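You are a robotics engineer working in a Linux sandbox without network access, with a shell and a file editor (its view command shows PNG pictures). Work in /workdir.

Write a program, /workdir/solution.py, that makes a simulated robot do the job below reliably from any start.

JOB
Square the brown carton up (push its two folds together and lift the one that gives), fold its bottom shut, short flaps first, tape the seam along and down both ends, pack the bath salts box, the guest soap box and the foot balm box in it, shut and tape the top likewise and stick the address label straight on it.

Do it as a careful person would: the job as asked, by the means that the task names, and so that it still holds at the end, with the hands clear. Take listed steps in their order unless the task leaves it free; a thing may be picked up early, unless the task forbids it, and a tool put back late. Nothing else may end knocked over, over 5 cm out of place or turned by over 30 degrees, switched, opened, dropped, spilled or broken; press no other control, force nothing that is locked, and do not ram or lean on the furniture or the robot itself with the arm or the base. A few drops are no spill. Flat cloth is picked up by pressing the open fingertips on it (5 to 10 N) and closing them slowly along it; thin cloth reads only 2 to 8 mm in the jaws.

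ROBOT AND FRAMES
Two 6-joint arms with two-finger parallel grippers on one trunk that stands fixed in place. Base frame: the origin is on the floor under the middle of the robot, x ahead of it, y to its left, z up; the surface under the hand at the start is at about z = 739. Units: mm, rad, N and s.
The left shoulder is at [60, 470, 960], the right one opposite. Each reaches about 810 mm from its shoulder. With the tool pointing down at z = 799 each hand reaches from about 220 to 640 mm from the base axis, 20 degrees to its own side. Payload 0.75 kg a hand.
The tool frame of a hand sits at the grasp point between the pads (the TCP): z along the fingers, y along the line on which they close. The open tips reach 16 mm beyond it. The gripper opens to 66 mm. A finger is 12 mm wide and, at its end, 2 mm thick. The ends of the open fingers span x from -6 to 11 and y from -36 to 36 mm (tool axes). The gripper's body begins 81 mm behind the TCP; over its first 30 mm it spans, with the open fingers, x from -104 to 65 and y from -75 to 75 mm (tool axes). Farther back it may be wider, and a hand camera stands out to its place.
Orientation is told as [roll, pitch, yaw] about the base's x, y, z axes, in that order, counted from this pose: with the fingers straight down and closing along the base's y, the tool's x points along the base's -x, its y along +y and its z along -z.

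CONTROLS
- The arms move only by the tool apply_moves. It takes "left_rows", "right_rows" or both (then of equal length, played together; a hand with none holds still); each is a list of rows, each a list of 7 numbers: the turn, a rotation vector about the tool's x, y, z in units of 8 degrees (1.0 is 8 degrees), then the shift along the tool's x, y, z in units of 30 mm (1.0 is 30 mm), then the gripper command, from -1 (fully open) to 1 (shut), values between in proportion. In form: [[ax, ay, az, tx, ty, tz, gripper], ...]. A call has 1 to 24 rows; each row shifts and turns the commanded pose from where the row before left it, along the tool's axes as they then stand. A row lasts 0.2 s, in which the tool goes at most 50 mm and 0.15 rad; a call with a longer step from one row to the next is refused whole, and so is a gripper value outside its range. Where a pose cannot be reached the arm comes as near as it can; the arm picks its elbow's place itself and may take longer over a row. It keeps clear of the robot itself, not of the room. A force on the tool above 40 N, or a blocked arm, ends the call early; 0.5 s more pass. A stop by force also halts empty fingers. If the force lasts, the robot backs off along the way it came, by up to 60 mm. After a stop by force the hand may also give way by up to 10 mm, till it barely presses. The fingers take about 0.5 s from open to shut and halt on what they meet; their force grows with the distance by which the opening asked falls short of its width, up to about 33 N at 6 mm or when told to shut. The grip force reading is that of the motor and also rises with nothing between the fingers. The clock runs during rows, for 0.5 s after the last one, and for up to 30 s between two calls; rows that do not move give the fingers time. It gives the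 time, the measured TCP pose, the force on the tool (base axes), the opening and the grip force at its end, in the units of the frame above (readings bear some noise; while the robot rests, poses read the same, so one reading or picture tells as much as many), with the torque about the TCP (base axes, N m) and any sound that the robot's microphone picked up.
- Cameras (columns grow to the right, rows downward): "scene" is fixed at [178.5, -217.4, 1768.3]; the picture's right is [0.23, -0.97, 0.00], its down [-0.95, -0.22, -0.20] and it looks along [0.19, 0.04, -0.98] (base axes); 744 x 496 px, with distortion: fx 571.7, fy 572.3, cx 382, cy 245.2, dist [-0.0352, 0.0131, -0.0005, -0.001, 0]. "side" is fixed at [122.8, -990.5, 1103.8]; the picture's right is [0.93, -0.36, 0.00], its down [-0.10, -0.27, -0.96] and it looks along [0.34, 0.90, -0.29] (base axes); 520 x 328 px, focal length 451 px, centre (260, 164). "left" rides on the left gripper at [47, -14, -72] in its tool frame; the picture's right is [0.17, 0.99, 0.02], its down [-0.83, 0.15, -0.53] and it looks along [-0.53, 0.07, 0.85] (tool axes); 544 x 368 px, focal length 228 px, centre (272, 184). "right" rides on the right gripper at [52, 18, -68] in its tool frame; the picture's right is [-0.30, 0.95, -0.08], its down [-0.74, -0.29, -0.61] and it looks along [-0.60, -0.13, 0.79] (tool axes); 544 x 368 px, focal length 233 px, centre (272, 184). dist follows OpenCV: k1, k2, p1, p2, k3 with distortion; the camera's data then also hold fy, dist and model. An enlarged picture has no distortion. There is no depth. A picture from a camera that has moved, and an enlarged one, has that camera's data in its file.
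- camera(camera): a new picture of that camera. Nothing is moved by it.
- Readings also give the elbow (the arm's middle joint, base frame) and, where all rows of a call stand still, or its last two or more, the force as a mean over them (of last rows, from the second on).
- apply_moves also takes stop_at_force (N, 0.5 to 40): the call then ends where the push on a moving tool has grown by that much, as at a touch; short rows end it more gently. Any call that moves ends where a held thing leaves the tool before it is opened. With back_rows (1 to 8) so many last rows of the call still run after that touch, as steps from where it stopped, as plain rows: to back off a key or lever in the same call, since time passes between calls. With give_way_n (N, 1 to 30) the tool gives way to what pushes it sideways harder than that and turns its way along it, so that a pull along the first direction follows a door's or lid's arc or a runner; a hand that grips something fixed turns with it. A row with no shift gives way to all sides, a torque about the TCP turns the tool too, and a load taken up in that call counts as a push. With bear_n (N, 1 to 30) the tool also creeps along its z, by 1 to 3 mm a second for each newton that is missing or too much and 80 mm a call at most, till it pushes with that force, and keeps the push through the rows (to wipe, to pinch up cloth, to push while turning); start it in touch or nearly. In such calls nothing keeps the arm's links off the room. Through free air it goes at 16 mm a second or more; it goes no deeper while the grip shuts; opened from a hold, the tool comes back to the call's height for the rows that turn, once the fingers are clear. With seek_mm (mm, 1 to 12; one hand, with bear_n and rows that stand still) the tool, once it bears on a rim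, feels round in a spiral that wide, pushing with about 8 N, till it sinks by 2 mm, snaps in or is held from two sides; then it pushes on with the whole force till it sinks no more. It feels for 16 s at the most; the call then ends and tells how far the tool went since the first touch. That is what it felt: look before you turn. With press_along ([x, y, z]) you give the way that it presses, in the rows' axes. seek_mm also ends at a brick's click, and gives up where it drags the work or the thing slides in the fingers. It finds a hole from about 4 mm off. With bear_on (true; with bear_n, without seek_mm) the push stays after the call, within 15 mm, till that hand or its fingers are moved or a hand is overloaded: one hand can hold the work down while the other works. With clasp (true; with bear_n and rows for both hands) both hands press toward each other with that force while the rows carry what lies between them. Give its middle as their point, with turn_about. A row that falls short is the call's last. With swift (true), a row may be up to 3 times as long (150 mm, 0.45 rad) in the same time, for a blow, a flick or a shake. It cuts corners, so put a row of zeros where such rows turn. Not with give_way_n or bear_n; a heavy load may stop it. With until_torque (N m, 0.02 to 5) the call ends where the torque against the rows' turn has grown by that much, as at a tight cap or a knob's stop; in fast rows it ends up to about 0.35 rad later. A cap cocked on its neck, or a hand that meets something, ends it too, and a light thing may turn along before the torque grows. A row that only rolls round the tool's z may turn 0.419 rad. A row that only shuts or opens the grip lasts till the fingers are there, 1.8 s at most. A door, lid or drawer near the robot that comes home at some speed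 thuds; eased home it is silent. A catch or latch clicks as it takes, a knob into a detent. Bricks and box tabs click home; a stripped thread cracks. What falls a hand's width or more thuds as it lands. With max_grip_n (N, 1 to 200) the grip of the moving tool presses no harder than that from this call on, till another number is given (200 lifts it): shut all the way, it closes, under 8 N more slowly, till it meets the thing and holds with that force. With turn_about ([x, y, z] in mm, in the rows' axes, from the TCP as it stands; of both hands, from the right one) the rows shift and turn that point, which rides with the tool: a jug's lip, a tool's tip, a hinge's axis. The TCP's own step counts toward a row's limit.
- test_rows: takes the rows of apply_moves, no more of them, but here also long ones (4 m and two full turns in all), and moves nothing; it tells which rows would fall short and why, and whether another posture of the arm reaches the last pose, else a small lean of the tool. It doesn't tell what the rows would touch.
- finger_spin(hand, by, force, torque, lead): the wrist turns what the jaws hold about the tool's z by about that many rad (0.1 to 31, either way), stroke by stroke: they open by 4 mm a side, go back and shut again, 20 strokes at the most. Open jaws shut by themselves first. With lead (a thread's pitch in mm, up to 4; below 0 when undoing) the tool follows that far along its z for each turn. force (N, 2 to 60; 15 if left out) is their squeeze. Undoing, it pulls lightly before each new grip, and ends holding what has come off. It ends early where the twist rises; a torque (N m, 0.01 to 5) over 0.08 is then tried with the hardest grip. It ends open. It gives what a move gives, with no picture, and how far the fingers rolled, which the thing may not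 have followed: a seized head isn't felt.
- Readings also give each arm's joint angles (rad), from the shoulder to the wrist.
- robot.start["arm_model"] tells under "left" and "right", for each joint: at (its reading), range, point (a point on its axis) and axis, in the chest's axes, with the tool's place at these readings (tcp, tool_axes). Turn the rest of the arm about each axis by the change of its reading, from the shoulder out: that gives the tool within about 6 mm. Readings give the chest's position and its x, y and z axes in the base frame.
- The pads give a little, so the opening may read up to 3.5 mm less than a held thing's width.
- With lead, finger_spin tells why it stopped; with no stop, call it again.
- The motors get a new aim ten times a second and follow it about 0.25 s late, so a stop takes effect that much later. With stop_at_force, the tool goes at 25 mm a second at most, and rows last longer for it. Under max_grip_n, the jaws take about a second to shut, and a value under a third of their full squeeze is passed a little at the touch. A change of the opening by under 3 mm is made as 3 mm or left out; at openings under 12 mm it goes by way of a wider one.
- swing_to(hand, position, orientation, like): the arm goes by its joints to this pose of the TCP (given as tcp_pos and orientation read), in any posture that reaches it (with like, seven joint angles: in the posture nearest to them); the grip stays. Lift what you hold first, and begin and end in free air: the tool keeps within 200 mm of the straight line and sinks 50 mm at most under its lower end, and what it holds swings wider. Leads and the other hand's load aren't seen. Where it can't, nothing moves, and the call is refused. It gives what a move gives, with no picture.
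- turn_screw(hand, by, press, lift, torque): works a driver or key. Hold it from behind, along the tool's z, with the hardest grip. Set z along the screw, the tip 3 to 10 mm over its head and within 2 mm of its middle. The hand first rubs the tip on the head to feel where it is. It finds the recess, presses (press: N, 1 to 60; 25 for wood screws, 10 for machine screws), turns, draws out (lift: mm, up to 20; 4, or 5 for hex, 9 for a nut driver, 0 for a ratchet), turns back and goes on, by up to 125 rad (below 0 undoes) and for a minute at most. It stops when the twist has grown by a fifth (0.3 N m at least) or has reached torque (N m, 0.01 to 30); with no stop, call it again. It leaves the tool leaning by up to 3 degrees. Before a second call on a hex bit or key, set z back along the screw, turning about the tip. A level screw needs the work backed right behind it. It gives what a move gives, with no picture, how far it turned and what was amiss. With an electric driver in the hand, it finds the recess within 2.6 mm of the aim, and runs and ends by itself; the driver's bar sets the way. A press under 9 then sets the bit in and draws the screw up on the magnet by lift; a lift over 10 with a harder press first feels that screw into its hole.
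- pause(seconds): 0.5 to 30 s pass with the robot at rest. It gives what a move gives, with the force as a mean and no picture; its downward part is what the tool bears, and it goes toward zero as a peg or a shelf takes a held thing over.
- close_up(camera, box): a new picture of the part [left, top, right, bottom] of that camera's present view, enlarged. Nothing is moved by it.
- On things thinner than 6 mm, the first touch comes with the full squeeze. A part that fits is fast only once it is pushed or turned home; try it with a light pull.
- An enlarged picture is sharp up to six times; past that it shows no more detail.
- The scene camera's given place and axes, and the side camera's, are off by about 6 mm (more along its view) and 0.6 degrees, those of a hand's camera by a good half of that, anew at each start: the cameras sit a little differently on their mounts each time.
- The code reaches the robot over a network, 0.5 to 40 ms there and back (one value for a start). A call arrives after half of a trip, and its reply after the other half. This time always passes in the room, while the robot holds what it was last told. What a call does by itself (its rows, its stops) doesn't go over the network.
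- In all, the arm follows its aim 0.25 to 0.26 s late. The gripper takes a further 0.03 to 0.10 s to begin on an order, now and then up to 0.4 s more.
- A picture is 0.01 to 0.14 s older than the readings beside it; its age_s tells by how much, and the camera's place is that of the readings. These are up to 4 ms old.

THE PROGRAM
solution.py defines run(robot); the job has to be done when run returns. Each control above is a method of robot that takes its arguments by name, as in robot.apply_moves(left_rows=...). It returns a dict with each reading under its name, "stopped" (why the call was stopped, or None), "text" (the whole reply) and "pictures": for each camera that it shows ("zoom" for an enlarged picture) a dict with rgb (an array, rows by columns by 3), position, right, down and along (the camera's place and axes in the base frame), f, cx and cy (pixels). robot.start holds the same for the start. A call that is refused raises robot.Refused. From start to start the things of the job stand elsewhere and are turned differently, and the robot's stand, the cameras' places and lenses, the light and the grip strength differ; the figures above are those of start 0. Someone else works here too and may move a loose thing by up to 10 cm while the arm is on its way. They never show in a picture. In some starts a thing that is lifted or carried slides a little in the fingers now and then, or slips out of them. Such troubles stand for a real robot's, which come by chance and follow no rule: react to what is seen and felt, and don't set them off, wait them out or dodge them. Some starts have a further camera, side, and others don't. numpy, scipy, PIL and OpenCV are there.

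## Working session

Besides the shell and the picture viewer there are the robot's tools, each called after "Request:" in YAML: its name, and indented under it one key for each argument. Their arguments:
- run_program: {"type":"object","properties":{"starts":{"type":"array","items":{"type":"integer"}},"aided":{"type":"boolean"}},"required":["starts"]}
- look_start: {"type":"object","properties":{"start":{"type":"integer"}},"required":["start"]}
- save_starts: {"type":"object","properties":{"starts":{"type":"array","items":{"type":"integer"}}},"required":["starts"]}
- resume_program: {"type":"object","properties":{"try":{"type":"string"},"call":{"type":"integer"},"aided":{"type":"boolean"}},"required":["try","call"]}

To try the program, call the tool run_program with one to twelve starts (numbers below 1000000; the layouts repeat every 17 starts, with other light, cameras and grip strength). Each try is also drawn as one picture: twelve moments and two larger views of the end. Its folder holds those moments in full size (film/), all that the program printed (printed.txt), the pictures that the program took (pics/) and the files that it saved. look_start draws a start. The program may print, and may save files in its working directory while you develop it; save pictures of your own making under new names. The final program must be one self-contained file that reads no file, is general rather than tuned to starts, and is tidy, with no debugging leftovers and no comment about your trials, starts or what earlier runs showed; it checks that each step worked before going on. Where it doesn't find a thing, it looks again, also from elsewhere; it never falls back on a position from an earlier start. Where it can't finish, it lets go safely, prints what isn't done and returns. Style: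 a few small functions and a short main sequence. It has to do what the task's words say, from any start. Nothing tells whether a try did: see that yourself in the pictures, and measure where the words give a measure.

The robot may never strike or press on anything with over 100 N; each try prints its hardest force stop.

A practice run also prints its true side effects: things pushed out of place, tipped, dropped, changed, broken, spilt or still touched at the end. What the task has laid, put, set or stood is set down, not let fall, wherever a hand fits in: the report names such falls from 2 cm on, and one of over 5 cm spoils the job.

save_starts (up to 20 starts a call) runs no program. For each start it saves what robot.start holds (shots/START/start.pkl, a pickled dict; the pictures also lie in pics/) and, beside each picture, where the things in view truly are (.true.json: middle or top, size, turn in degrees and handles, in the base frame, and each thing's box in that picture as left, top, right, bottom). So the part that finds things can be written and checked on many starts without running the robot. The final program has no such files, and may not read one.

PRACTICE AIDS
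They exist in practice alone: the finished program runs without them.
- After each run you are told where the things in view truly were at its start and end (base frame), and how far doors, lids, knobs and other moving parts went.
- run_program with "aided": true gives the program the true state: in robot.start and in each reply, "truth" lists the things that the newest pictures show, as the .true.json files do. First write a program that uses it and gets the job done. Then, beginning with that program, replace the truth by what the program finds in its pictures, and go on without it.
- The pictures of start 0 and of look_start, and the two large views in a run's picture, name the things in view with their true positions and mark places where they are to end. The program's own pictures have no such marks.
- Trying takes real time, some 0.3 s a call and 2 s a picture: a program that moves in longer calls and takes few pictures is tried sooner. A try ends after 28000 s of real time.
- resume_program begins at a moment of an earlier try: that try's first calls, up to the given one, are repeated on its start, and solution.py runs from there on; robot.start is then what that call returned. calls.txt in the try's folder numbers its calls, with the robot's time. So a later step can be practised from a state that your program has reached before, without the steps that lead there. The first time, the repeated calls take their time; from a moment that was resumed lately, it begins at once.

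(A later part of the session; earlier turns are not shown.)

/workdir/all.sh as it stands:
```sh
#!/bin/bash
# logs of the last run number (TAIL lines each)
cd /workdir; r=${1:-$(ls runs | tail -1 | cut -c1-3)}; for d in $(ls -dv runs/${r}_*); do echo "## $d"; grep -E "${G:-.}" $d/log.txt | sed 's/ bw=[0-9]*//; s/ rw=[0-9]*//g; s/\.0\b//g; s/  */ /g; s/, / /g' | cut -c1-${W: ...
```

Request:
run_program:
  starts: [18,21,22,25,26,27,28,29,30,31,32,33]
  aided: true

```text
start 18: the program ran to its end; ended at 957 s after 478 calls; force stops 1, the hardest at 40 N; side effects: none; picture: runs/107_start18/film.png
truly, at the start (base frame, mm): brown carton middle [407.0, -114.0, 734.0], turned -80.0 degrees; bath salts box middle [464.0, 259.0, 751.0], turned -79.0 degrees; brown carton inside top [363.0, -122.0, 811.0], turned -80.0 degrees; guest soap box middle [323.0, 57.0, 746.0], turned 39.0 degrees; foot balm box middle [342.0, 286.0, 749.0], turned -147.0 degrees; address label middle [554.0, 130.0, 807.0], turned -88.0 degrees; brown carton left wall middle [401.0, -80.0, 740.0], turned to 2.0 degrees (shut 90.0, open 0.0); brown carton left bottom flap middle [318.0, -94.0, 740.0], turned to 0.0 degrees (shut 90.0, open 0.0); brown carton front bottom flap middle [320.0, -129.0, 734.0], turned to 0.0 degrees (shut 90.0, open 0.0); brown carton left top flap middle [485.0, -65.0, 740.0], turned to 0.0 degrees (shut 90.0, open 0.0); brown carton front top flap middle [495.0, -99.0, 734.0], turned to 0.0 degrees (shut 90.0, open 0.0); brown carton back wall middle [433.0, -262.0, 743.0], turned to 178.0 degrees (shut 90.0, open 0.0); brown carton back bottom flap middle [345.0, -277.0, 743.0], turned to 0.0 degrees (shut 90.0, open 0.0);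 brown carton back top flap middle [520.0, -247.0, 743.0], turned to 0.0 degrees (shut 90.0, open 0.0); brown carton right wall middle [439.0, -297.0, 737.0], turned to 2.0 degrees (shut 90.0, open 0.0); brown carton right bottom flap middle [355.0, -311.0, 737.0], turned to -0.0 degrees (shut 90.0, open 0.0)
truly, at the end (base frame, mm): brown carton middle [392.0, -134.0, 785.0], turned -17.0 degrees; bath salts box middle [364.0, -197.0, 756.0], turned -106.0 degrees; brown carton inside top [369.0, -207.0, 740.0], turned -17.0 degrees; guest soap box middle [425.0, -204.0, 753.0], turned -107.0 degrees; foot balm box middle [376.0, -185.0, 791.0], turned -107.0 degrees; address label middle [554.0, 130.0, 807.0], turned -88.0 degrees; red tape gun middle [522.0, -583.0, 761.0], turned 20.0 degrees
truly, parts that move: brown carton left wall turns from 90 (shut) to 0 (open) degrees: 2 at the start, 2 to 135 on the way, 87.6 at the end; brown carton left bottom flap turns from 90 (shut) to 0 (open) degrees: 0 at the start, 0 to 149.1 on the way, 89.7 at the end; brown carton front bottom flap turns from 90 (shut) to 0 (open) degrees: 0 at the start, -0.1 to 90.3 on the way, 90 at the end; brown carton left top flap turns from 90 (shut) to 0 (open) degrees: 0 at the start, -0.1 to 149 on the way, 89.4 at the end; brown carton front top flap turns from 90 (shut) to 0 (open) degrees: 0 at the start, -10.2 to 34.1 on the way, 16.2 at the end; brown carton back wall turns from 90 (shut) to 0 (open) degrees: 178 at the start, 45 to 178 on the way, 92.4 at the end; brown carton back bottom flap turns from 90 (shut) to 0 (open) degrees: 0 at the start, -4 to 90.3 on the way, 90 at the end; brown carton back top flap turns from 90 (shut) to 0 (open) degrees: 0 at the start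, 0 to 90.4 on the way, 53.1 at the end

start 21: the program ran to its end; ended at 465 s after 252 calls; force stops 1, the hardest at 44 N; side effects: none; picture: runs/107_start21/film.png
truly, at the start (base frame, mm): bath salts box middle [356.0, 174.0, 763.0], turned -98.0 degrees; brown carton inside top [448.0, -141.0, 820.0], turned -125.0 degrees; guest soap box middle [463.0, 300.0, 758.0], turned 178.0 degrees; foot balm box middle [367.0, 39.0, 761.0], turned -101.0 degrees; address label middle [503.0, 50.0, 817.0], turned -100.0 degrees; brown carton back bottom flap middle [325.0, -238.0, 752.0], turned to 0.0 degrees (shut 90.0, open 0.0); brown carton right bottom flap middle [308.0, -269.0, 746.0], turned to -0.0 degrees (shut 90.0, open 0.0); brown carton front bottom flap middle [412.0, -115.0, 743.0], turned to 0.0 degrees (shut 90.0, open 0.0); brown carton left bottom flap middle [435.0, -89.0, 750.0], turned to 0.0 degrees (shut 90.0, open 0.0); label feeder middle [529.0, 46.0, 779.0], turned -100.0 degrees; brown carton back wall middle [398.0, -289.0, 752.0], turned to 178.0 degrees (shut 90.0, open 0.0); brown carton left wall middle [505.0, -138.0, 750.0], turned to 2.0 degrees (shut 90.0, open 0.0); brown carton back top flap middle [470.0, -340.0, 752.0], turned to 0.0 degrees (shut 90.0, open 0.0); brown carton front top flap middle [557.0, -218.0, 743.0], turned to 0.0 degrees (shut 90.0, open 0.0); brown carton left top flap middle [574.0, -187.0, 750.0], turned to 0.0 degrees (shut 90.0, open 0.0)
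truly, at the end (base frame, mm): brown carton middle [336.0, -343.0, 868.0], turned -16.0 degrees; bath salts box middle [356.0, 174.0, 763.0], turned -98.0 degrees; brown carton inside top [356.0, -269.0, 912.0], turned -16.0 degrees; guest soap box middle [463.0, 300.0, 758.0], turned 178.0 degrees; foot balm box middle [457.0, 202.0, 761.0], turned -90.0 degrees; address label middle [503.0, 50.0, 817.0], turned -100.0 degrees; red tape gun middle [479.0, -599.0, 770.0], turned -45.0 degrees; brown carton front bottom flap middle [344.0, -315.0, 943.0], turned to 50.7 degrees (shut 90.0, open 0.0)
truly, parts that move: brown carton back bottom flap turns from 90 (shut) to 0 (open) degrees: 0 at the start, -3.9 to 22 on the way, 5.7 at the end; brown carton right bottom flap turns from 90 (shut) to 0 (open) degrees: -0 at the start, -0.5 to 149.4 on the way, 89.2 at the end; brown carton front bottom flap turns from 90 (shut) to 0 (open) degrees: 0 at the start, -0.6 to 88.2 on the way, 50.7 at the end; brown carton left bottom flap turns from 90 (shut) to 0 (open) degrees: 0 at the start, 0 to 149.7 on the way, 89.5 at the end; brown carton back wall turns from 90 (shut) to 0 (open) degrees: 178 at the start, 45 to 178 on the way, 92.6 at the end; brown carton left wall turns from 90 (shut) to 0 (open) degrees: 2 at the start, 2 to 135 on the way, 87.4 at the end; brown carton back top flap turns from 90 (shut) to 0 (open) degrees: 0 at the start, -3.9 to 1.4 on the way, -0.9 at the end; brown carton front top flap turns from 90 (shut) to 0 (open) degrees: 0 at the start, 0 to 2.6 on the way, 2.5 at the end

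start 22: the program ran to its end; ended at 774 s after 373 calls; force stops 1, the hardest at 40 N; side effects: gift salts was dropped, not set down; bath salts box was let fall 14 cm into its place; picture: runs/107_start22/film.png
truly, at the start (base frame, mm): brown carton middle [502.0, -165.0, 736.0], turned -89.0 degrees; bath salts box middle [459.0, 61.0, 754.0], turned 167.0 degrees; brown carton inside top [457.0, -166.0, 812.0], turned -89.0 degrees; guest soap box middle [629.0, 200.0, 749.0], turned -11.0 degrees; foot balm box middle [427.0, 206.0, 752.0], turned 76.0 degrees; address label middle [619.0, 83.0, 809.0], turned -106.0 degrees; brown carton front bottom flap middle [413.0, -167.0, 736.0], turned to 0.0 degrees (shut 90.0, open 0.0); brown carton left bottom flap middle [416.0, -132.0, 742.0], turned to 0.0 degrees (shut 90.0, open 0.0); brown carton back bottom flap middle [417.0, -317.0, 745.0], turned to 0.0 degrees (shut 90.0, open 0.0); brown carton left wall middle [501.0, -130.0, 742.0], turned to 2.0 degrees (shut 90.0, open 0.0); brown carton right bottom flap middle [421.0, -352.0, 738.0], turned to -0.0 degrees (shut 90.0, open 0.0); brown carton back wall middle [505.0, -315.0, 745.0], turned to 178.0 degrees (shut 90.0, open 0.0); brown carton right wall middle [506.0, -350.0, 738.0], turned to 2.0 degrees (shut 90.0, open 0.0); brown carton left top flap middle [586.0, -128.0, 742.0], turned to 0.0 degrees (shut 90.0, open 0.0); brown carton front top flap middle [591.0, -163.0, 736.0], turned to 0.0 degrees (shut 90.0, open 0.0); brown carton back top flap middle [594.0, -313.0, 745.0], turned to 0.0 degrees (shut 90.0, open 0.0)
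truly, at the end (base frame, mm): brown carton middle [522.0, -172.0, 786.0], turned -53.0 degrees; bath salts box middle [347.0, -54.0, 760.0], turned 147.0 degrees; brown carton inside top [461.0, -218.0, 742.0], turned -53.0 degrees; guest soap box middle [629.0, 200.0, 749.0], turned -11.0 degrees; foot balm box middle [427.0, 206.0, 752.0], turned 76.0 degrees; address label middle [619.0, 83.0, 809.0], turned -106.0 degrees; red tape gun middle [493.0, -600.0, 763.0], turned -48.0 degrees
truly, parts that move: brown carton front bottom flap turns from 90 (shut) to 0 (open) degrees: 0 at the start, -0.1 to 90.4 on the way, 90.3 at the end; brown carton left bottom flap turns from 90 (shut) to 0 (open) degrees: 0 at the start, -0.4 to 153.2 on the way, 90 at the end; brown carton back bottom flap turns from 90 (shut) to 0 (open) degrees: 0 at the start, -3.9 to 90.3 on the way, 90.3 at the end; brown carton left wall turns from 90 (shut) to 0 (open) degrees: 2 at the start, 2 to 135 on the way, 87.4 at the end; brown carton right bottom flap turns from 90 (shut) to 0 (open) degrees: -0 at the start, -0.8 to 151 on the way, 90 at the end; brown carton back wall turns from 90 (shut) to 0 (open) degrees: 178 at the start, 45 to 178 on the way, 92.6 at the end; brown carton right wall turns from 90 (shut) to 0 (open) degrees: 2 at the start, 2 to 135 on the way, 87.4 at the end; brown carton left top flap turns from 90 (shut) to 0 (open) degrees: 0 at the start, -0.1 to 30.4 on the way, 30.4 at the end

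start 25: the program ran to its end; ended at 689 s after 350 calls; force stops 0; side effects: none; picture: runs/107_start25/film.png
truly, at the start (base frame, mm): brown carton middle [495.0, -66.0, 741.0], turned -76.0 degrees; bath salts box middle [458.0, 141.0, 758.0], turned -160.0 degrees; brown carton inside top [451.0, -77.0, 818.0], turned -76.0 degrees; guest soap box middle [328.0, 153.0, 754.0], turned -63.0 degrees; foot balm box middle [361.0, 325.0, 756.0], turned 5.0 degrees; address label middle [503.0, 329.0, 814.0], turned -91.0 degrees; label feeder middle [529.0, 328.0, 777.0], turned -91.0 degrees; brown carton left bottom flap middle [404.0, -53.0, 747.0], turned to 0.0 degrees (shut 90.0, open 0.0); brown carton front bottom flap middle [408.0, -88.0, 741.0], turned to 0.0 degrees (shut 90.0, open 0.0); brown carton left wall middle [486.0, -32.0, 747.0], turned to 2.0 degrees (shut 90.0, open 0.0); brown carton back bottom flap middle [445.0, -233.0, 750.0], turned to 0.0 degrees (shut 90.0, open 0.0); brown carton left top flap middle [569.0, -11.0, 747.0], turned to 0.0 degrees (shut 90.0, open 0.0); brown carton right bottom flap middle [457.0, -266.0, 744.0], turned to -0.0 degrees (shut 90.0, open 0.0); brown carton back wall middle [531.0, -212.0, 750.0], turned to 178.0 degrees (shut 90.0, open 0.0); brown carton front top flap middle [581.0, -45.0, 741.0], turned to 0.0 degrees (shut 90.0, open 0.0)
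truly, at the end (base frame, mm): brown carton middle [457.0, -105.0, 792.0], turned -44.0 degrees; bath salts box middle [415.0, -128.0, 798.0], turned -41.0 degrees; brown carton inside top [404.0, -161.0, 747.0], turned -44.0 degrees; guest soap box middle [328.0, 153.0, 754.0], turned -63.0 degrees; foot balm box middle [361.0, 325.0, 756.0], turned 5.0 degrees; address label middle [503.0, 329.0, 814.0], turned -91.0 degrees
truly, parts that move: brown carton left bottom flap turns from 90 (shut) to 0 (open) degrees: 0 at the start, -0.3 to 150.9 on the way, 90 at the end; brown carton front bottom flap turns from 90 (shut) to 0 (open) degrees: 0 at the start, -0.1 to 90.3 on the way, 90.2 at the end; brown carton left wall turns from 90 (shut) to 0 (open) degrees: 2 at the start, 2 to 135 on the way, 87.4 at the end; brown carton back bottom flap turns from 90 (shut) to 0 (open) degrees: 0 at the start, -4.7 to 90.4 on the way, 90.3 at the end; brown carton left top flap turns from 90 (shut) to 0 (open) degrees: 0 at the start, -1.1 to 0 on the way, -1 at the end; brown carton right bottom flap turns from 90 (shut) to 0 (open) degrees: -0 at the start, -0.2 to 153.3 on the way, 90 at the end; brown carton back wall turns from 90 (shut) to 0 (open) degrees: 178 at the start, 45 to 178 on the way, 92.6 at the end; brown carton front top flap turns from 90 (shut) to 0 (open) degrees: 0 at the start, -17.8 to 1.6 on the way, -5.5 at the end

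start 26: the program ran to its end; ended at 1202 s after 598 calls; force stops 0; side effects: none; picture: runs/107_start26/film.png
truly, at the start (base frame, mm): bath salts box middle [481.0, 155.0, 759.0], turned 175.0 degrees; brown carton inside top [455.0, -96.0, 819.0], turned -115.0 degrees; guest soap box middle [498.0, 246.0, 754.0], turned 164.0 degrees; foot balm box middle [373.0, 59.0, 757.0], turned 59.0 degrees; address label middle [652.0, 77.0, 815.0], turned -110.0 degrees; brown carton back bottom flap middle [352.0, -214.0, 751.0], turned to 0.0 degrees (shut 90.0, open 0.0); brown carton front bottom flap middle [415.0, -77.0, 742.0], turned to 0.0 degrees (shut 90.0, open 0.0); brown carton right bottom flap middle [341.0, -247.0, 744.0], turned to -0.0 degrees (shut 90.0, open 0.0); brown carton left bottom flap middle [433.0, -47.0, 748.0], turned to 0.0 degrees (shut 90.0, open 0.0); brown carton back wall middle [433.0, -251.0, 751.0], turned to 178.0 degrees (shut 90.0, open 0.0); brown carton left wall middle [510.0, -82.0, 748.0], turned to 2.0 degrees (shut 90.0, open 0.0); brown carton back top flap middle [514.0, -287.0, 751.0], turned to 0.0 degrees (shut 90.0, open 0.0); brown carton front top flap middle [576.0, -151.0, 742.0], turned to 0.0 degrees (shut 90.0, open 0.0); brown carton left top flap middle [587.0, -118.0, 748.0], turned to 0.0 degrees (shut 90.0, open 0.0); red tape gun middle [404.0, -446.0, 769.0], turned -48.0 degrees
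truly, at the end (base frame, mm): brown carton middle [446.0, -98.0, 792.0], turned -48.0 degrees; bath salts box middle [391.0, -134.0, 764.0], turned -137.0 degrees; brown carton inside top [389.0, -150.0, 748.0], turned -48.0 degrees; guest soap box middle [439.0, -172.0, 761.0], turned 43.0 degrees; foot balm box middle [403.0, -133.0, 800.0], turned 43.0 degrees; address label middle [417.0, -145.0, 845.0], turned -139.0 degrees; red tape gun middle [402.0, -444.0, 769.0], turned -48.0 degrees
truly, parts that move: brown carton back bottom flap turns from 90 (shut) to 0 (open) degrees: 0 at the start, -4 to 90.3 on the way, 90 at the end; brown carton front bottom flap turns from 90 (shut) to 0 (open) degrees: 0 at the start, -0.3 to 90.3 on the way, 90 at the end; brown carton right bottom flap turns from 90 (shut) to 0 (open) degrees: -0 at the start, -0 to 148 on the way, 89.7 at the end; brown carton left bottom flap turns from 90 (shut) to 0 (open) degrees: 0 at the start, -0.1 to 148.2 on the way, 89.7 at the end; brown carton back wall turns from 90 (shut) to 0 (open) degrees: 178 at the start, 45 to 178 on the way, 92.6 at the end; brown carton left wall turns from 90 (shut) to 0 (open) degrees: 2 at the start, 2 to 135 on the way, 87.4 at the end; brown carton back top flap turns from 90 (shut) to 0 (open) degrees: 0 at the start, -0.3 to 90.4 on the way, 90.2 at the end; brown carton front top flap turns from 90 (shut) to 0 (open) degrees: 0 at the start, -5.7 to 90.3 on the way, 90.3 at the end

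start 27: the program ran to its end; ended at 478 s after 297 calls; force stops 0; side effects: none; picture: runs/107_start27/film.png
truly, at the start (base frame, mm): brown carton middle [427.0, -240.0, 732.0], turned -96.0 degrees; bath salts box middle [400.0, -50.0, 750.0], turned -159.0 degrees; brown carton inside top [382.0, -235.0, 809.0], turned -96.0 degrees; guest soap box middle [377.0, 179.0, 745.0], turned -82.0 degrees; foot balm box middle [347.0, 63.0, 748.0], turned 11.0 degrees; address label middle [553.0, -10.0, 806.0], turned -91.0 degrees; brown carton back bottom flap middle [322.0, -379.0, 741.0], turned to 0.0 degrees (shut 90.0, open 0.0); brown carton back wall middle [410.0, -389.0, 741.0], turned to 178.0 degrees (shut 90.0, open 0.0); brown carton front bottom flap middle [338.0, -230.0, 732.0], turned to 0.0 degrees (shut 90.0, open 0.0); brown carton left bottom flap middle [346.0, -196.0, 739.0], turned to 0.0 degrees (shut 90.0, open 0.0); brown carton left wall middle [430.0, -205.0, 739.0], turned to 2.0 degrees (shut 90.0, open 0.0); brown carton right bottom flap middle [322.0, -415.0, 735.0], turned to -0.0 degrees (shut 90.0, open 0.0); brown carton right wall middle [406.0, -424.0, 735.0], turned to 2.0 degrees (shut 90.0, open 0.0); brown carton back top flap middle [498.0, -399.0, 741.0], turned to 0.0 degrees (shut 90.0, open 0.0); brown carton front top flap middle [515.0, -250.0, 732.0], turned to 0.0 degrees (shut 90.0, open 0.0); brown carton left top flap middle [515.0, -215.0, 739.0], turned to 0.0 degrees (shut 90.0, open 0.0)
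truly, at the end (base frame, mm): bath salts box middle [480.0, 239.0, 750.0], turned -89.0 degrees; brown carton inside top [460.0, -217.0, 809.0], turned -110.0 degrees; guest soap box middle [377.0, 179.0, 745.0], turned -82.0 degrees; foot balm box middle [383.0, 277.0, 748.0], turned 0.0 degrees; address label middle [553.0, -10.0, 806.0], turned -91.0 degrees; red tape gun middle [428.0, -641.0, 759.0], turned -37.0 degrees
truly, parts that move: brown carton back bottom flap turns from 90 (shut) to 0 (open) degrees: 0 at the start, 0 to 0.6 on the way, 0.5 at the end; brown carton back wall turns from 90 (shut) to 0 (open) degrees: 178 at the start, 178 to 178 on the way, 178 at the end; brown carton front bottom flap turns from 90 (shut) to 0 (open) degrees: 0 at the start, -0.1 to 0 on the way, 0 at the end; brown carton left bottom flap turns from 90 (shut) to 0 (open) degrees: 0 at the start, 0 to 0.5 on the way, 0.3 at the end; brown carton left wall turns from 90 (shut) to 0 (open) degrees: 2 at the start, 2 to 2 on the way, 2 at the end; brown carton right bottom flap turns from 90 (shut) to 0 (open) degrees: -0 at the start, -0.1 to -0 on the way, -0.1 at the end; brown carton right wall turns from 90 (shut) to 0 (open) degrees: 2 at the start, 2 to 2 on the way, 2 at the end; brown carton back top flap turns from 90 (shut) to 0 (open) degrees: 0 at the start, 0 to 0.3 on the way, 0.3 at the end

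start 28: the program ran to its end; ended at 532 s after 287 calls; force stops 0; side effects: none; picture: runs/107_start28/film.png
truly, at the start (base frame, mm): brown carton middle [336.0, -249.0, 732.0], turned -101.0 degrees; bath salts box middle [402.0, -29.0, 750.0], turned 160.0 degrees; brown carton inside top [293.0, -241.0, 809.0], turned -101.0 degrees; guest soap box middle [421.0, 235.0, 745.0], turned -19.0 degrees; foot balm box middle [350.0, 124.0, 748.0], turned -23.0 degrees; address label middle [570.0, -74.0, 806.0], turned -67.0 degrees; brown carton back wall middle [307.0, -396.0, 741.0], turned to 178.0 degrees (shut 90.0, open 0.0); brown carton back top flap middle [394.0, -414.0, 741.0], turned to 0.0 degrees (shut 90.0, open 0.0); brown carton front top flap middle [424.0, -267.0, 732.0], turned to 0.0 degrees (shut 90.0, open 0.0); brown carton left top flap middle [427.0, -232.0, 739.0], turned to 0.0 degrees (shut 90.0, open 0.0); brown carton left wall middle [343.0, -215.0, 739.0], turned to 2.0 degrees (shut 90.0, open 0.0); label feeder middle [594.0, -64.0, 768.0], turned -67.0 degrees; brown carton back bottom flap middle [220.0, -379.0, 741.0], turned to 0.0 degrees (shut 90.0, open 0.0); brown carton front bottom flap middle [249.0, -232.0, 732.0], turned to 0.0 degrees (shut 90.0, open 0.0); brown carton left bottom flap middle [260.0, -198.0, 739.0], turned to 0.0 degrees (shut 90.0, open 0.0); red tape gun middle [354.0, -632.0, 759.0], turned 3.0 degrees
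truly, at the end (base frame, mm): brown carton middle [330.0, -138.0, 857.0], turned -16.0 degrees; bath salts box middle [524.0, 213.0, 750.0], turned -90.0 degrees; brown carton inside top [352.0, -64.0, 901.0], turned -16.0 degrees; guest soap box middle [421.0, 235.0, 745.0], turned -19.0 degrees; foot balm box middle [448.0, 313.0, 748.0], turned 179.0 degrees; address label middle [570.0, -74.0, 806.0], turned -67.0 degrees; red tape gun middle [321.0, -650.0, 759.0], turned 4.0 degrees
truly, parts that move: brown carton back wall turns from 90 (shut) to 0 (open) degrees: 178 at the start, 126 to 178 on the way, 157.1 at the end; brown carton back top flap turns from 90 (shut) to 0 (open) degrees: 0 at the start, 0 to 0.5 on the way, 0.2 at the end; brown carton front top flap turns from 90 (shut) to 0 (open) degrees: 0 at the start, 0 to 4 on the way, 1.4 at the end; brown carton left top flap turns from 90 (shut) to 0 (open) degrees: 0 at the start, -3 to 0.6 on the way, -1.2 at the end; brown carton left wall turns from 90 (shut) to 0 (open) degrees: 2 at the start, 2 to 54 on the way, 22.9 at the end; brown carton back bottom flap turns from 90 (shut) to 0 (open) degrees: 0 at the start, -29.8 to 0.4 on the way, -9.8 at the end; brown carton front bottom flap turns from 90 (shut) to 0 (open) degrees: 0 at the start, -1.5 to 0 on the way, -1.3 at the end; brown carton left bottom flap turns from 90 (shut) to 0 (open) degrees: 0 at the start, 0 to 4 on the way, 1 at the end

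start 29: the program ran to its end; ended at 1086 s after 543 calls; force stops 0; side effects: none; picture: runs/107_start29/film.png
truly, at the start (base frame, mm): brown carton middle [442.0, -58.0, 732.0], turned -80.0 degrees; bath salts box middle [410.0, 303.0, 750.0], turned -78.0 degrees; brown carton inside top [398.0, -66.0, 809.0], turned -80.0 degrees; guest soap box middle [420.0, 168.0, 745.0], turned 175.0 degrees; foot balm box middle [647.0, 329.0, 748.0], turned 118.0 degrees; address label middle [581.0, 201.0, 806.0], turned -95.0 degrees; brown carton left bottom flap middle [352.0, -39.0, 739.0], turned to 0.0 degrees (shut 90.0, open 0.0); brown carton front bottom flap middle [355.0, -74.0, 732.0], turned to 0.0 degrees (shut 90.0, open 0.0); brown carton left wall middle [436.0, -24.0, 739.0], turned to 2.0 degrees (shut 90.0, open 0.0); brown carton back bottom flap middle [381.0, -222.0, 741.0], turned to 0.0 degrees (shut 90.0, open 0.0); brown carton back wall middle [469.0, -206.0, 741.0], turned to 178.0 degrees (shut 90.0, open 0.0); brown carton right bottom flap middle [391.0, -256.0, 735.0], turned to -0.0 degrees (shut 90.0, open 0.0); brown carton left top flap middle [520.0, -9.0, 739.0], turned to 0.0 degrees (shut 90.0, open 0.0); brown carton front top flap middle [530.0, -43.0, 732.0], turned to 0.0 degrees (shut 90.0, open 0.0); brown carton right wall middle [475.0, -241.0, 735.0], turned to 2.0 degrees (shut 90.0, open 0.0); brown carton back top flap middle [556.0, -190.0, 741.0], turned to 0.0 degrees (shut 90.0, open 0.0)
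truly, at the end (base frame, mm): brown carton middle [476.0, -105.0, 783.0], turned -52.0 degrees; bath salts box middle [418.0, -137.0, 755.0], turned -142.0 degrees; brown carton inside top [416.0, -153.0, 738.0], turned -52.0 degrees; guest soap box middle [466.0, -176.0, 752.0], turned 39.0 degrees; address label middle [581.0, 201.0, 806.0], turned -95.0 degrees
truly, parts that move: brown carton left bottom flap turns from 90 (shut) to 0 (open) degrees: 0 at the start, 0 to 147.5 on the way, 89.7 at the end; brown carton front bottom flap turns from 90 (shut) to 0 (open) degrees: 0 at the start, -0.1 to 90.3 on the way, 90 at the end; brown carton left wall turns from 90 (shut) to 0 (open) degrees: 2 at the start, 2 to 135 on the way, 87.7 at the end; brown carton back bottom flap turns from 90 (shut) to 0 (open) degrees: 0 at the start, -5.1 to 90.3 on the way, 90 at the end; brown carton back wall turns from 90 (shut) to 0 (open) degrees: 178 at the start, 45 to 178 on the way, 92.3 at the end; brown carton right bottom flap turns from 90 (shut) to 0 (open) degrees: -0 at the start, -0.9 to 149.6 on the way, 89.7 at the end; brown carton left top flap turns from 90 (shut) to 0 (open) degrees: 0 at the start, -0.3 to 148.6 on the way, 90 at the end; brown carton front top flap turns from 90 (shut) to 0 (open) degrees: 0 at the start, -5.3 to 90.3 on the way, 90.3 at the end

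start 30: the program ran to its end; ended at 508 s after 306 calls; force stops 1, the hardest at 42 N; side effects: none; picture: runs/107_start30/film.png
truly, at the start (base frame, mm): brown carton middle [388.0, -121.0, 735.0], turned -95.0 degrees; bath salts box middle [596.0, 294.0, 753.0], turned -7.0 degrees; brown carton inside top [344.0, -117.0, 812.0], turned -95.0 degrees; guest soap box middle [368.0, 133.0, 748.0], turned 150.0 degrees; foot balm box middle [485.0, 114.0, 751.0], turned 17.0 degrees; address label middle [632.0, 103.0, 808.0], turned -123.0 degrees; brown carton back wall middle [374.0, -270.0, 744.0], turned to 178.0 degrees (shut 90.0, open 0.0); brown carton back bottom flap middle [285.0, -262.0, 744.0], turned to 0.0 degrees (shut 90.0, open 0.0); brown carton left wall middle [391.0, -86.0, 742.0], turned to 2.0 degrees (shut 90.0, open 0.0); brown carton front bottom flap middle [300.0, -113.0, 735.0], turned to 0.0 degrees (shut 90.0, open 0.0); brown carton back top flap middle [462.0, -279.0, 744.0], turned to 0.0 degrees (shut 90.0, open 0.0); brown carton left bottom flap middle [307.0, -78.0, 742.0], turned to 0.0 degrees (shut 90.0, open 0.0); brown carton front top flap middle [476.0, -130.0, 735.0], turned to 0.0 degrees (shut 90.0, open 0.0); brown carton left top flap middle [476.0, -94.0, 742.0], turned to 0.0 degrees (shut 90.0, open 0.0); label feeder middle [654.0, 89.0, 771.0], turned -123.0 degrees; red tape gun middle [508.0, -493.0, 762.0], turned -38.0 degrees
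truly, at the end (base frame, mm): brown carton middle [346.0, -313.0, 860.0], turned -5.0 degrees; bath salts box middle [596.0, 294.0, 753.0], turned -7.0 degrees; brown carton inside top [353.0, -237.0, 904.0], turned -5.0 degrees; guest soap box middle [368.0, 133.0, 748.0], turned 150.0 degrees; foot balm box middle [485.0, 114.0, 751.0], turned 17.0 degrees; address label middle [632.0, 103.0, 808.0], turned -123.0 degrees; red tape gun middle [485.0, -572.0, 762.0], turned -39.0 degrees
truly, parts that move: brown carton back wall turns from 90 (shut) to 0 (open) degrees: 178 at the start, 45 to 178 on the way, 92.6 at the end; brown carton back bottom flap turns from 90 (shut) to 0 (open) degrees: 0 at the start, -4.5 to 30.2 on the way, 12.5 at the end; brown carton left wall turns from 90 (shut) to 0 (open) degrees: 2 at the start, 2 to 135 on the way, 87.4 at the end; brown carton front bottom flap turns from 90 (shut) to 0 (open) degrees: 0 at the start, -0.1 to 90.4 on the way, 53.2 at the end; brown carton back top flap turns from 90 (shut) to 0 (open) degrees: 0 at the start, 0 to 3.5 on the way, 1.4 at the end; brown carton left bottom flap turns from 90 (shut) to 0 (open) degrees: 0 at the start, -0.4 to 150.9 on the way, 92.6 at the end; brown carton front top flap turns from 90 (shut) to 0 (open) degrees: 0 at the start, -2.2 to 1.7 on the way, -0.8 at the end; brown carton left top flap turns from 90 (shut) to 0 (open) degrees: 0 at the start, -0.2 to 0 on the way, -0.1 at the end

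start 31: the program ran to its end; ended at 451 s after 238 calls; force stops 0; side effects: gift carton back bottom is still touched; gift gun is still touched; picture: runs/107_start31/film.png
truly, at the start (base frame, mm): bath salts box middle [341.0, 128.0, 750.0], turned 56.0 degrees; brown carton inside top [457.0, -233.0, 810.0], turned -115.0 degrees; guest soap box middle [366.0, 12.0, 745.0], turned -128.0 degrees; foot balm box middle [322.0, -102.0, 748.0], turned 116.0 degrees; address label middle [527.0, 10.0, 806.0], turned -55.0 degrees; brown carton back bottom flap middle [354.0, -350.0, 742.0], turned to 0.0 degrees (shut 90.0, open 0.0); brown carton back wall middle [434.0, -387.0, 742.0], turned to 178.0 degrees (shut 90.0, open 0.0); brown carton right bottom flap middle [342.0, -383.0, 736.0], turned to -0.0 degrees (shut 90.0, open 0.0); brown carton back top flap middle [515.0, -425.0, 742.0], turned to 0.0 degrees (shut 90.0, open 0.0); brown carton front bottom flap middle [417.0, -214.0, 733.0], turned to 0.0 degrees (shut 90.0, open 0.0); brown carton left bottom flap middle [435.0, -184.0, 739.0], turned to 0.0 degrees (shut 90.0, open 0.0); brown carton left wall middle [512.0, -220.0, 739.0], turned to 2.0 degrees (shut 90.0, open 0.0); label feeder middle [548.0, 25.0, 769.0], turned -55.0 degrees; brown carton front top flap middle [578.0, -289.0, 733.0], turned to 0.0 degrees (shut 90.0, open 0.0); brown carton left top flap middle [589.0, -256.0, 739.0], turned to 0.0 degrees (shut 90.0, open 0.0); red tape gun middle [518.0, -662.0, 760.0], turned -15.0 degrees
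truly, at the end (base frame, mm): brown carton middle [404.0, -204.0, 858.0], turned -32.0 degrees; bath salts box middle [377.0, 245.0, 750.0], turned 0.0 degrees; brown carton inside top [444.0, -138.0, 902.0], turned -32.0 degrees; guest soap box middle [378.0, 146.0, 745.0], turned -180.0 degrees; foot balm box middle [257.0, 243.0, 748.0], turned 1.0 degrees; address label middle [527.0, 10.0, 806.0], turned -55.0 degrees; brown carton left bottom flap middle [383.0, -103.0, 904.0], turned to 90.4 degrees (shut 90.0, open 0.0); brown carton left wall middle [352.0, -81.0, 857.0], turned to 87.4 degrees (shut 90.0, open 0.0); red tape gun middle [580.0, -681.0, 928.0], turned -16.0 degrees; brown carton back bottom flap middle [470.0, -109.0, 908.0], turned to 90.4 degrees (shut 90.0, open 0.0); brown carton front bottom flap middle [406.0, -200.0, 946.0], turned to 6.8 degrees (shut 90.0, open 0.0); brown carton back wall middle [490.0, -76.0, 857.0], turned to 92.6 degrees (shut 90.0, open 0.0); brown carton left top flap middle [352.0, -82.0, 773.0], turned to 1.1 degrees (shut 90.0, open 0.0); brown carton right bottom flap middle [511.0, -177.0, 904.0], turned to 90.1 degrees (shut 90.0, open 0.0); brown carton front top flap middle [403.0, -205.0, 769.0], turned to -2.0 degrees (shut 90.0, open 0.0); brown carton back top flap middle [488.0, -80.0, 769.0], turned to 6.2 degrees (shut 90.0, open 0.0)
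truly, parts that move: brown carton back bottom flap turns from 90 (shut) to 0 (open) degrees: 0 at the start, -25.9 to 90.4 on the way, 90.4 at the end; brown carton back wall turns from 90 (shut) to 0 (open) degrees: 178 at the start, 45 to 178 on the way, 92.6 at the end; brown carton right bottom flap turns from 90 (shut) to 0 (open) degrees: -0 at the start, -0.2 to 148.7 on the way, 90.1 at the end; brown carton back top flap turns from 90 (shut) to 0 (open) degrees: 0 at the start, 0 to 8.5 on the way, 6.2 at the end; brown carton front bottom flap turns from 90 (shut) to 0 (open) degrees: 0 at the start, -0.2 to 20.1 on the way, 6.8 at the end; brown carton left bottom flap turns from 90 (shut) to 0 (open) degrees: 0 at the start, 0 to 150.4 on the way, 90.4 at the end; brown carton left wall turns from 90 (shut) to 0 (open) degrees: 2 at the start, 2 to 135 on the way, 87.4 at the end; brown carton front top flap turns from 90 (shut) to 0 (open) degrees: 0 at the start, -4.4 to 2.8 on the way, -2 at the end

start 32: the program ran to its end; ended at 1231 s after 597 calls; force stops 0; side effects: none; picture: runs/107_start32/film.png
truly, at the start (base frame, mm): brown carton middle [371.0, -198.0, 732.0], turned -101.0 degrees; bath salts box middle [398.0, 194.0, 751.0], turned 121.0 degrees; brown carton inside top [327.0, -190.0, 809.0], turned -101.0 degrees; guest soap box middle [505.0, 144.0, 746.0], turned -143.0 degrees; foot balm box middle [484.0, -17.0, 749.0], turned -38.0 degrees; address label middle [618.0, 88.0, 806.0], turned -108.0 degrees; brown carton left wall middle [377.0, -164.0, 739.0], turned to 2.0 degrees (shut 90.0, open 0.0); brown carton left top flap middle [461.0, -180.0, 739.0], turned to 0.0 degrees (shut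 90.0, open 0.0); brown carton left bottom flap middle [294.0, -148.0, 739.0], turned to 0.0 degrees (shut 90.0, open 0.0); brown carton front top flap middle [458.0, -215.0, 732.0], turned to 0.0 degrees (shut 90.0, open 0.0); brown carton front bottom flap middle [283.0, -181.0, 732.0], turned to 0.0 degrees (shut 90.0, open 0.0); brown carton back wall middle [342.0, -345.0, 741.0], turned to 178.0 degrees (shut 90.0, open 0.0); brown carton back top flap middle [429.0, -362.0, 741.0], turned to 0.0 degrees (shut 90.0, open 0.0); brown carton back bottom flap middle [255.0, -329.0, 741.0], turned to 0.0 degrees (shut 90.0, open 0.0); label feeder middle [643.0, 79.0, 768.0], turned -108.0 degrees; carton leaflet middle [750.0, -274.0, 863.0], turned -111.0 degrees
truly, at the end (base frame, mm): brown carton middle [476.0, -122.0, 783.0], turned -57.0 degrees; bath salts box middle [416.0, -145.0, 756.0], turned 33.0 degrees; brown carton inside top [411.0, -163.0, 738.0], turned -57.0 degrees; guest soap box middle [459.0, -193.0, 753.0], turned -149.0 degrees; foot balm box middle [432.0, -150.0, 793.0], turned -148.0 degrees; address label middle [440.0, -162.0, 835.0], turned -145.0 degrees; red tape gun middle [389.0, -592.0, 759.0], turned 33.0 degrees
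truly, parts that move: brown carton left wall turns from 90 (shut) to 0 (open) degrees: 2 at the start, 2 to 135 on the way, 88.4 at the end; brown carton left top flap turns from 90 (shut) to 0 (open) degrees: 0 at the start, -1.5 to 150 on the way, 90.3 at the end; brown carton left bottom flap turns from 90 (shut) to 0 (open) degrees: 0 at the start, 0 to 148.8 on the way, 89.7 at the end; brown carton front top flap turns from 90 (shut) to 0 (open) degrees: 0 at the start, -9.4 to 90.4 on the way, 90.3 at the end; brown carton front bottom flap turns from 90 (shut) to 0 (open) degrees: 0 at the start, -0.1 to 90.3 on the way, 90 at the end; brown carton back wall turns from 90 (shut) to 0 (open) degrees: 178 at the start, 45 to 178 on the way, 91.6 at the end; brown carton back top flap turns from 90 (shut) to 0 (open) degrees: 0 at the start, 0 to 90.4 on the way, 90.3 at the end; brown carton back bottom flap turns from 90 (shut) to 0 (open) degrees: 0 at the start, -3.2 to 90.3 on the way, 90 at the end

start 33: the program ran to its end; ended at 1374 s after 679 calls; force stops 0; side effects: none; picture: runs/107_start33/film.png
truly, at the start (base frame, mm): brown carton middle [389.0, -88.0, 742.0], turned -74.0 degrees; bath salts box middle [418.0, 127.0, 759.0], turned 110.0 degrees; brown carton inside top [346.0, -100.0, 818.0], turned -74.0 degrees; guest soap box middle [495.0, 306.0, 754.0], turned 29.0 degrees; foot balm box middle [359.0, 322.0, 757.0], turned 111.0 degrees; address label middle [586.0, 53.0, 815.0], turned -78.0 degrees; brown carton left bottom flap middle [298.0, -77.0, 748.0], turned to 0.0 degrees (shut 90.0, open 0.0); brown carton left wall middle [380.0, -54.0, 748.0], turned to 2.0 degrees (shut 90.0, open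 0.0); brown carton front bottom flap middle [304.0, -112.0, 742.0], turned to 0.0 degrees (shut 90.0, open 0.0); brown carton left top flap middle [462.0, -31.0, 748.0], turned to 0.0 degrees (shut 90.0, open 0.0); brown carton front top flap middle [475.0, -64.0, 742.0], turned to 0.0 degrees (shut 90.0, open 0.0); brown carton back bottom flap middle [344.0, -256.0, 751.0], turned to 0.0 degrees (shut 90.0, open 0.0); brown carton back wall middle [429.0, -232.0, 751.0], turned to 178.0 degrees (shut 90.0, open 0.0); brown carton right bottom flap middle [357.0, -289.0, 744.0], turned to -0.0 degrees (shut 90.0, open 0.0); brown carton right wall middle [439.0, -266.0, 744.0], turned to 2.0 degrees (shut 90.0, open 0.0); brown carton back top flap middle [515.0, -208.0, 751.0], turned to 0.0 degrees (shut 90.0, open 0.0)
truly, at the end (base frame, mm): brown carton middle [442.0, -127.0, 792.0], turned -50.0 degrees; bath salts box middle [381.0, -154.0, 764.0], turned 43.0 degrees; brown carton inside top [383.0, -177.0, 748.0], turned -50.0 degrees; guest soap box middle [434.0, -191.0, 761.0], turned 40.0 degrees; foot balm box middle [400.0, -154.0, 799.0], turned 45.0 degrees; address label middle [409.0, -173.0, 845.0], turned -140.0 degrees; red tape gun middle [480.0, -530.0, 769.0], turned -38.0 degrees
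truly, parts that move: brown carton left bottom flap turns from 90 (shut) to 0 (open) degrees: 0 at the start, 0 to 149.6 on the way, 89.7 at the end; brown carton left wall turns from 90 (shut) to 0 (open) degrees: 2 at the start, 2 to 135 on the way, 87.5 at the end; brown carton front bottom flap turns from 90 (shut) to 0 (open) degrees: 0 at the start, -0.1 to 90.4 on the way, 90 at the end; brown carton left top flap turns from 90 (shut) to 0 (open) degrees: 0 at the start, -0.8 to 149.1 on the way, 90 at the end; brown carton front top flap turns from 90 (shut) to 0 (open) degrees: 0 at the start, -5.7 to 90.3 on the way, 90.3 at the end; brown carton back bottom flap turns from 90 (shut) to 0 (open) degrees: 0 at the start, -4.4 to 90.4 on the way, 90 at the end; brown carton back wall turns from 90 (shut) to 0 (open) degrees: 178 at the start, 45 to 178 on the way, 92.5 at the end; brown carton right bottom flap turns from 90 (shut) to 0 (open) degrees: -0 at the start, -0.3 to 152.9 on the way, 89.7 at the end
```

```bash
cd /workdir; G='== done|Failed|Error|MISHAP|Mishap|shown|stopped|out of reach|label|gun lies' TAIL=9 W=170 ./all.sh 107 | grep -v 'raise '
```

```text
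## runs/107_start18
[53] == done 0 survey 
[143] == done 1 square_up [ 395. -175. -54.]
[264] shown [np.float64(1) np.float64(1) np.float64(1)]
[264] == done 2 seal 
[285] == done 3 turn_over [ 405. -165. -52.]
[399] == done 4 pack 
[465] STOP ['stopped in row 10 (left hand): the force on the tool passed its limit at 40 N (the readings are from after the stop); the commanded pose is now the measured 
[471] MISHAP shut_and_tape dev.Mishap: the long flaps would not shut ['shut_and_tape' 'fold_long_flaps']
IndexError: list index out of range
## runs/107_start21
[51] == done 0 survey 
[168] == done 1 square_up [ 395. -175. -54.]
[240] STOP ['stopped in row 2 (left hand): the force on the tool passed its limit at 44 N (the readings are from after the stop); the commanded pose is now the measured o
[245] MISHAP shut_and_tape dev.Mishap: the long flaps would not shut ['shut_and_tape' 'fold_long_flaps']
dev.Failed: a place is out of reach
## runs/107_start22
[126] == done 1 square_up [ 395. -175. -54.]
[163] STOP ['stopped in row 1 (right hand): the held thing left the tool; the commanded pose is now the measured one']
[243] shown [np.float64(1) np.float64(0.2857142857142857) np.float64(0)]
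[243] MISHAP shut_and_tape dev.Mishap: the tape does not cover the seam and both ends ['shut_and_tape']
[312] shown [np.float64(1) np.float64(1) np.float64(1)]
[312] == done 2 seal 
[332] == done 3 turn_over [ 405. -165. -52.]
[367] STOP ['stopped in row 11 (right hand): the force on the tool passed its limit at 40 N (the readings are from after the stop); the commanded pose is now the measured
IndexError: list index out of range
## runs/107_start25
[49] == done 0 survey 
[131] == done 1 square_up [ 415. -185. -56.]
[170] STOP ['stopped in row 1 (right hand): the held thing left the tool; the commanded pose is now the measured one']
[193] STOP ['stopped in row 1 (right hand): the held thing left the tool; the commanded pose is now the measured one']
[263] shown [np.float64(1) np.float64(1) np.float64(1)]
[263] == done 2 seal 
[282] == done 3 turn_over [ 405. -165. -52.]
[322] STOP ['right hand out of reach approached as far as the arm can: row 1 (row 1: joint 2 at its end (1 is at the shoulder); short by 6 mm and 0.017 rad)' 'the right f
IndexError: list index out of range
## runs/107_start26
[374] MISHAP pack_box dev.Mishap: a thing slipped out of the fingers ['pack_box' 'pick_box' 'move' 'move' 'play']
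[442] == done 4 pack 
[562] shown [np.float64(1) np.float64(1) np.float64(1)]
[562] == done 5 seal 
[575] label (array([-13.6 1.  0. ]) np.float64(0.5402130805127282))
[597] label lies [12.1 -0.5 0. ] -0.7
[597] == done 6 stick_label 
[598] gun lies [-2.5 0.6 0. ] -0.4
[598] == done 7 return_gun 
## runs/107_start27
[48] == done 0 survey 
[69] STOP ['stopped in row 4 (left hand): the held thing left the tool; the commanded pose is now the measured one']
[69] MISHAP move_box dev.Mishap: a thing slipped out of the fingers ['move_box' 'pick_box' 'move' 'move' 'play']
[280] == done 1 square_up [ 395. -175. -54.]
dev.Failed: the carton is not to be seen
## runs/107_start28
[50] == done 0 survey 
[236] == done 1 square_up [ 395. -175. -54.]
dev.Failed: the carton is not to be seen
## runs/107_start29
[49] == done 0 survey 
[121] == done 1 square_up [ 405. -175. -56.]
[259] shown [np.float64(1) np.float64(1) np.float64(1)]
[259] == done 2 seal 
[279] == done 3 turn_over [ 405. -165. -52.]
[417] == done 4 pack 
[537] shown [np.float64(0.8571428571428571) np.float64(0) np.float64(1)]
[537] MISHAP shut_and_tape dev.Mishap: the tape does not cover the seam and both ends ['shut_and_tape']
IndexError: list index out of range
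## runs/107_start30
[49] == done 0 survey 
[219] == done 1 square_up [ 395. -175. -54.]
[262] STOP ['stopped in row 1 (right hand): the held thing left the tool; the commanded pose is now the measured one']
[294] STOP ['stopped in row 2 (left hand): the force on the tool passed its limit at 42 N (the readings are from after the stop); the commanded pose is now the measured o
[298] MISHAP shut_and_tape dev.Mishap: the long flaps would not shut ['shut_and_tape' 'fold_long_flaps']
dev.Failed: a place is out of reach
## runs/107_start31
[48] == done 0 survey 
[149] STOP ["left hand out of reach approached as far as the arm can: row 7 (row 7: the arm can't take that pose from this posture; short by 38 mm and 0.087 rad)"]
[156] == done 1 square_up [ 395. -175. -54.]
[197] STOP ['stopped in row 1 (right hand): the held thing left the tool; the commanded pose is now the measured one']
 for i in range(max(first,b.n>0),last): STEPS[i](b); b.park(); b.say('== done',i,STEPS[i].__name__,np.r_[b.workplace.middle[:2],b.workplace.yaw] if i in(1,3) else '')
dev.Failed: a place is out of reach
## runs/107_start32
[384] MISHAP pack_box dev.Mishap: a thing slipped out of the fingers ['pack_box' 'reach' 'play']
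[442] == done 4 pack 
[561] shown [np.float64(1) np.float64(1) np.float64(1)]
[561] == done 5 seal 
[573] label (array([-12.5 1.4 0. ]) np.float64(-2.757168069368334))
[595] label lies [12.6 1. 0. ] 2.3
[595] == done 6 stick_label 
[597] gun lies [2.8 0.8 0. ] 0.8
[597] == done 7 return_gun 
## runs/107_start33
[550] shown [np.float64(1) np.float64(0) np.float64(1)]
[550] MISHAP shut_and_tape dev.Mishap: the tape does not cover the seam and both ends ['shut_and_tape']
[621] shown [np.float64(1) np.float64(1) np.float64(1)]
[621] == done 5 seal 
[656] label (array([-12.8 -0.4 0. ]) np.float64(-0.14612616916843238))
[678] label lies [11.1 -2.4 0. ] -0.1
[678] == done 6 stick_label 
[679] gun lies [-0.1 -0.2 0. ] -0.9
[679] == done 7 return_gun 
```

```bash
cd /workdir && for s in 18 22 25 29; do echo "## $s"; tail -12 runs/107_start$s/log.txt | grep -E "File|Error" | sed 's/.*src\///' | tr '\n' ';'; echo; done; cat lg.sh; W=190 ./lg.sh 107_start18 455 471;  W=190 ./lg.sh 107_start21 232 245; W=190 ./lg.sh 107_start30 286 298; W=190 ./lg.sh 107_start31 218 238 | head -12
```

```text
## 18
j_flip.py", line 84, in keep_in_place;f_boxes.py", line 90, in clear_boxes;f_boxes.py", line 90, in <lambda>;IndexError: list index out of range;
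## 22
j_flip.py", line 84, in keep_in_place;f_boxes.py", line 90, in clear_boxes;f_boxes.py", line 90, in <lambda>;IndexError: list index out of range;
## 25
j_flip.py", line 84, in keep_in_place;f_boxes.py", line 90, in clear_boxes;f_boxes.py", line 90, in <lambda>;IndexError: list index out of range;
## 29
j_flip.py", line 84, in keep_in_place;f_boxes.py", line 90, in clear_boxes;f_boxes.py", line 90, in <lambda>;IndexError: list index out of range;
#!/bin/bash
# lg.sh rundir from to : compact log between call numbers
awk -v a=${2:-0} -v b=${3:-99999} '{if(match($0,/^\[[0-9]+\]/))n=substr($0,2,RLENGTH-2)+0; if(n>=a&&n<=b)print}' /workdir/runs/$1/log.txt | grep -E "${G:-.}" | grep -vE '^ +[~^]+$' | sed "s/ bw=[0-9]*//; s/ rw=[0-9]*//g; s/\([0-9]\)\.[0-9]\?/\1/g; s/  */ /g; s/, / /g; s/\[ /[/g; s/ \]/]/g; s/STOP \['heard: \(.*\)'\]/\1/; s/ | *$//" | cut -c1-${W:-170}
[460] squeezed 77 [8 34 56] btf=37 ftf=23 | [446 -103 785 -43 90]
[461] long [-0 24 -23] [49 61 3] ftf=10 | [431 -114 785 -39 90]
[463] seen 1 [385 -176 -39 92 90 90 90 90] [86] [385 -176 785] ftf=10
[465] STOP ['stopped in row 10 (left hand): the force on the tool passed its limit at 40 N (the readings are from after the stop); the commanded pose is now the measured one']
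[471] seen 2 [376 -194 -23 91 90 90 90 90] [64] [376 -194 785] btf=53 ftf=33 | [404 -123 785 -24 90]
[471] held [37 79 33] btf=53 ftf=33
[471] MISHAP shut_and_tape dev.Mishap: the long flaps would not shut ['shut_and_tape' 'fold_long_flaps']
[234] squeezed 78 [9 34 55] bbf=22 fbf=33 ftf=2 | [325 -234 868 -47 90]
[235] long [7 59 -22] [45 57 -11] bbf=9 btf=-2 ftf=2 rbf=106 | [300 -280 868 -37 90]
[237] seen 2 [353 -220 -37 87 90 90 90 90] [71] [348 -221 868] bbf=9 btf=-2 ftf=2 rbf=107
[240] STOP ['stopped in row 2 (left hand): the force on the tool passed its limit at 44 N (the readings are from after the stop); the commanded pose is now the measured one']
[245] seen 2 [344 -252 -24 88 90 90 90 90] [78] [342 -254 868] bbf=8 btf=-3 fbf=51 | [308 -323 868 -24 90]
[245] held [47 94 57] bbf=8 btf=-3 fbf=51
[245] MISHAP shut_and_tape dev.Mishap: the long flaps would not shut ['shut_and_tape' 'fold_long_flaps']
[287] squeezed 71 [9 35 54] bbf=19 fbf=37 ftf=2 | [318 -239 860 -46 90]
[288] long [3 33 -20] [47 62 2] bbf=7 btf=3 | [316 -266 860 -36 90]
[290] seen 1 [365 -199 -36 87 90 90 90 90] [60] [364 -204 860] bbf=7 btf=4
[294] STOP ['stopped in row 2 (left hand): the force on the tool passed its limit at 42 N (the readings are from after the stop); the commanded pose is now the measured one']
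[298] seen 4 [357 -229 -5 88 90 90 90 90] [72] [357 -236 860] bbf=13 fbf=53 | [346 -312 860 -6 90]
[298] held [51 83 46] bbf=13 fbf=53
[298] MISHAP shut_and_tape dev.Mishap: the long flaps would not shut ['shut_and_tape' 'fold_long_flaps']
[220] squeezed 71 [9 35 55] bbf=42 btf=2 fbf=16 | [349 -228 858 -43 90]
[221] long [3 59 8] [48 60 -5] btf=8 fbf=7 ftf=-4 | [405 -202 858 -32 90]
[223] seen 1 [435 -163 -44 100 90 90 90 90] [57] [448 -138 857] btf=8 fbf=7 ftf=-4
[230] seen 1 [444 -145 -31 89 90 90 90 90] [79] [447 -139 857] btf=6 fbf=7 ftf=-2
[230] held [-0 -4 -0] btf=6 fbf=7 ftf=-2
[233] gun (array([-3 -2 0]) np.float64(-04246649693932516)) [86]
[238] .py" line 85 in steps
 for i in range(max(first,b.n>0),last): STEPS[i](b); b.park(); b.say('== done',i,STEPS[i].__name__,np.r_[b.workplace.middle[:2],b.workplace.yaw] if i in(1,3) else '')
 File "/workdir/src/m_main.py" line 16 in seal
 shut_and_tape(cell)
 File "/workdir/src/e_cell.py" line 130 in repeated
 return step(cell *arguments)
```

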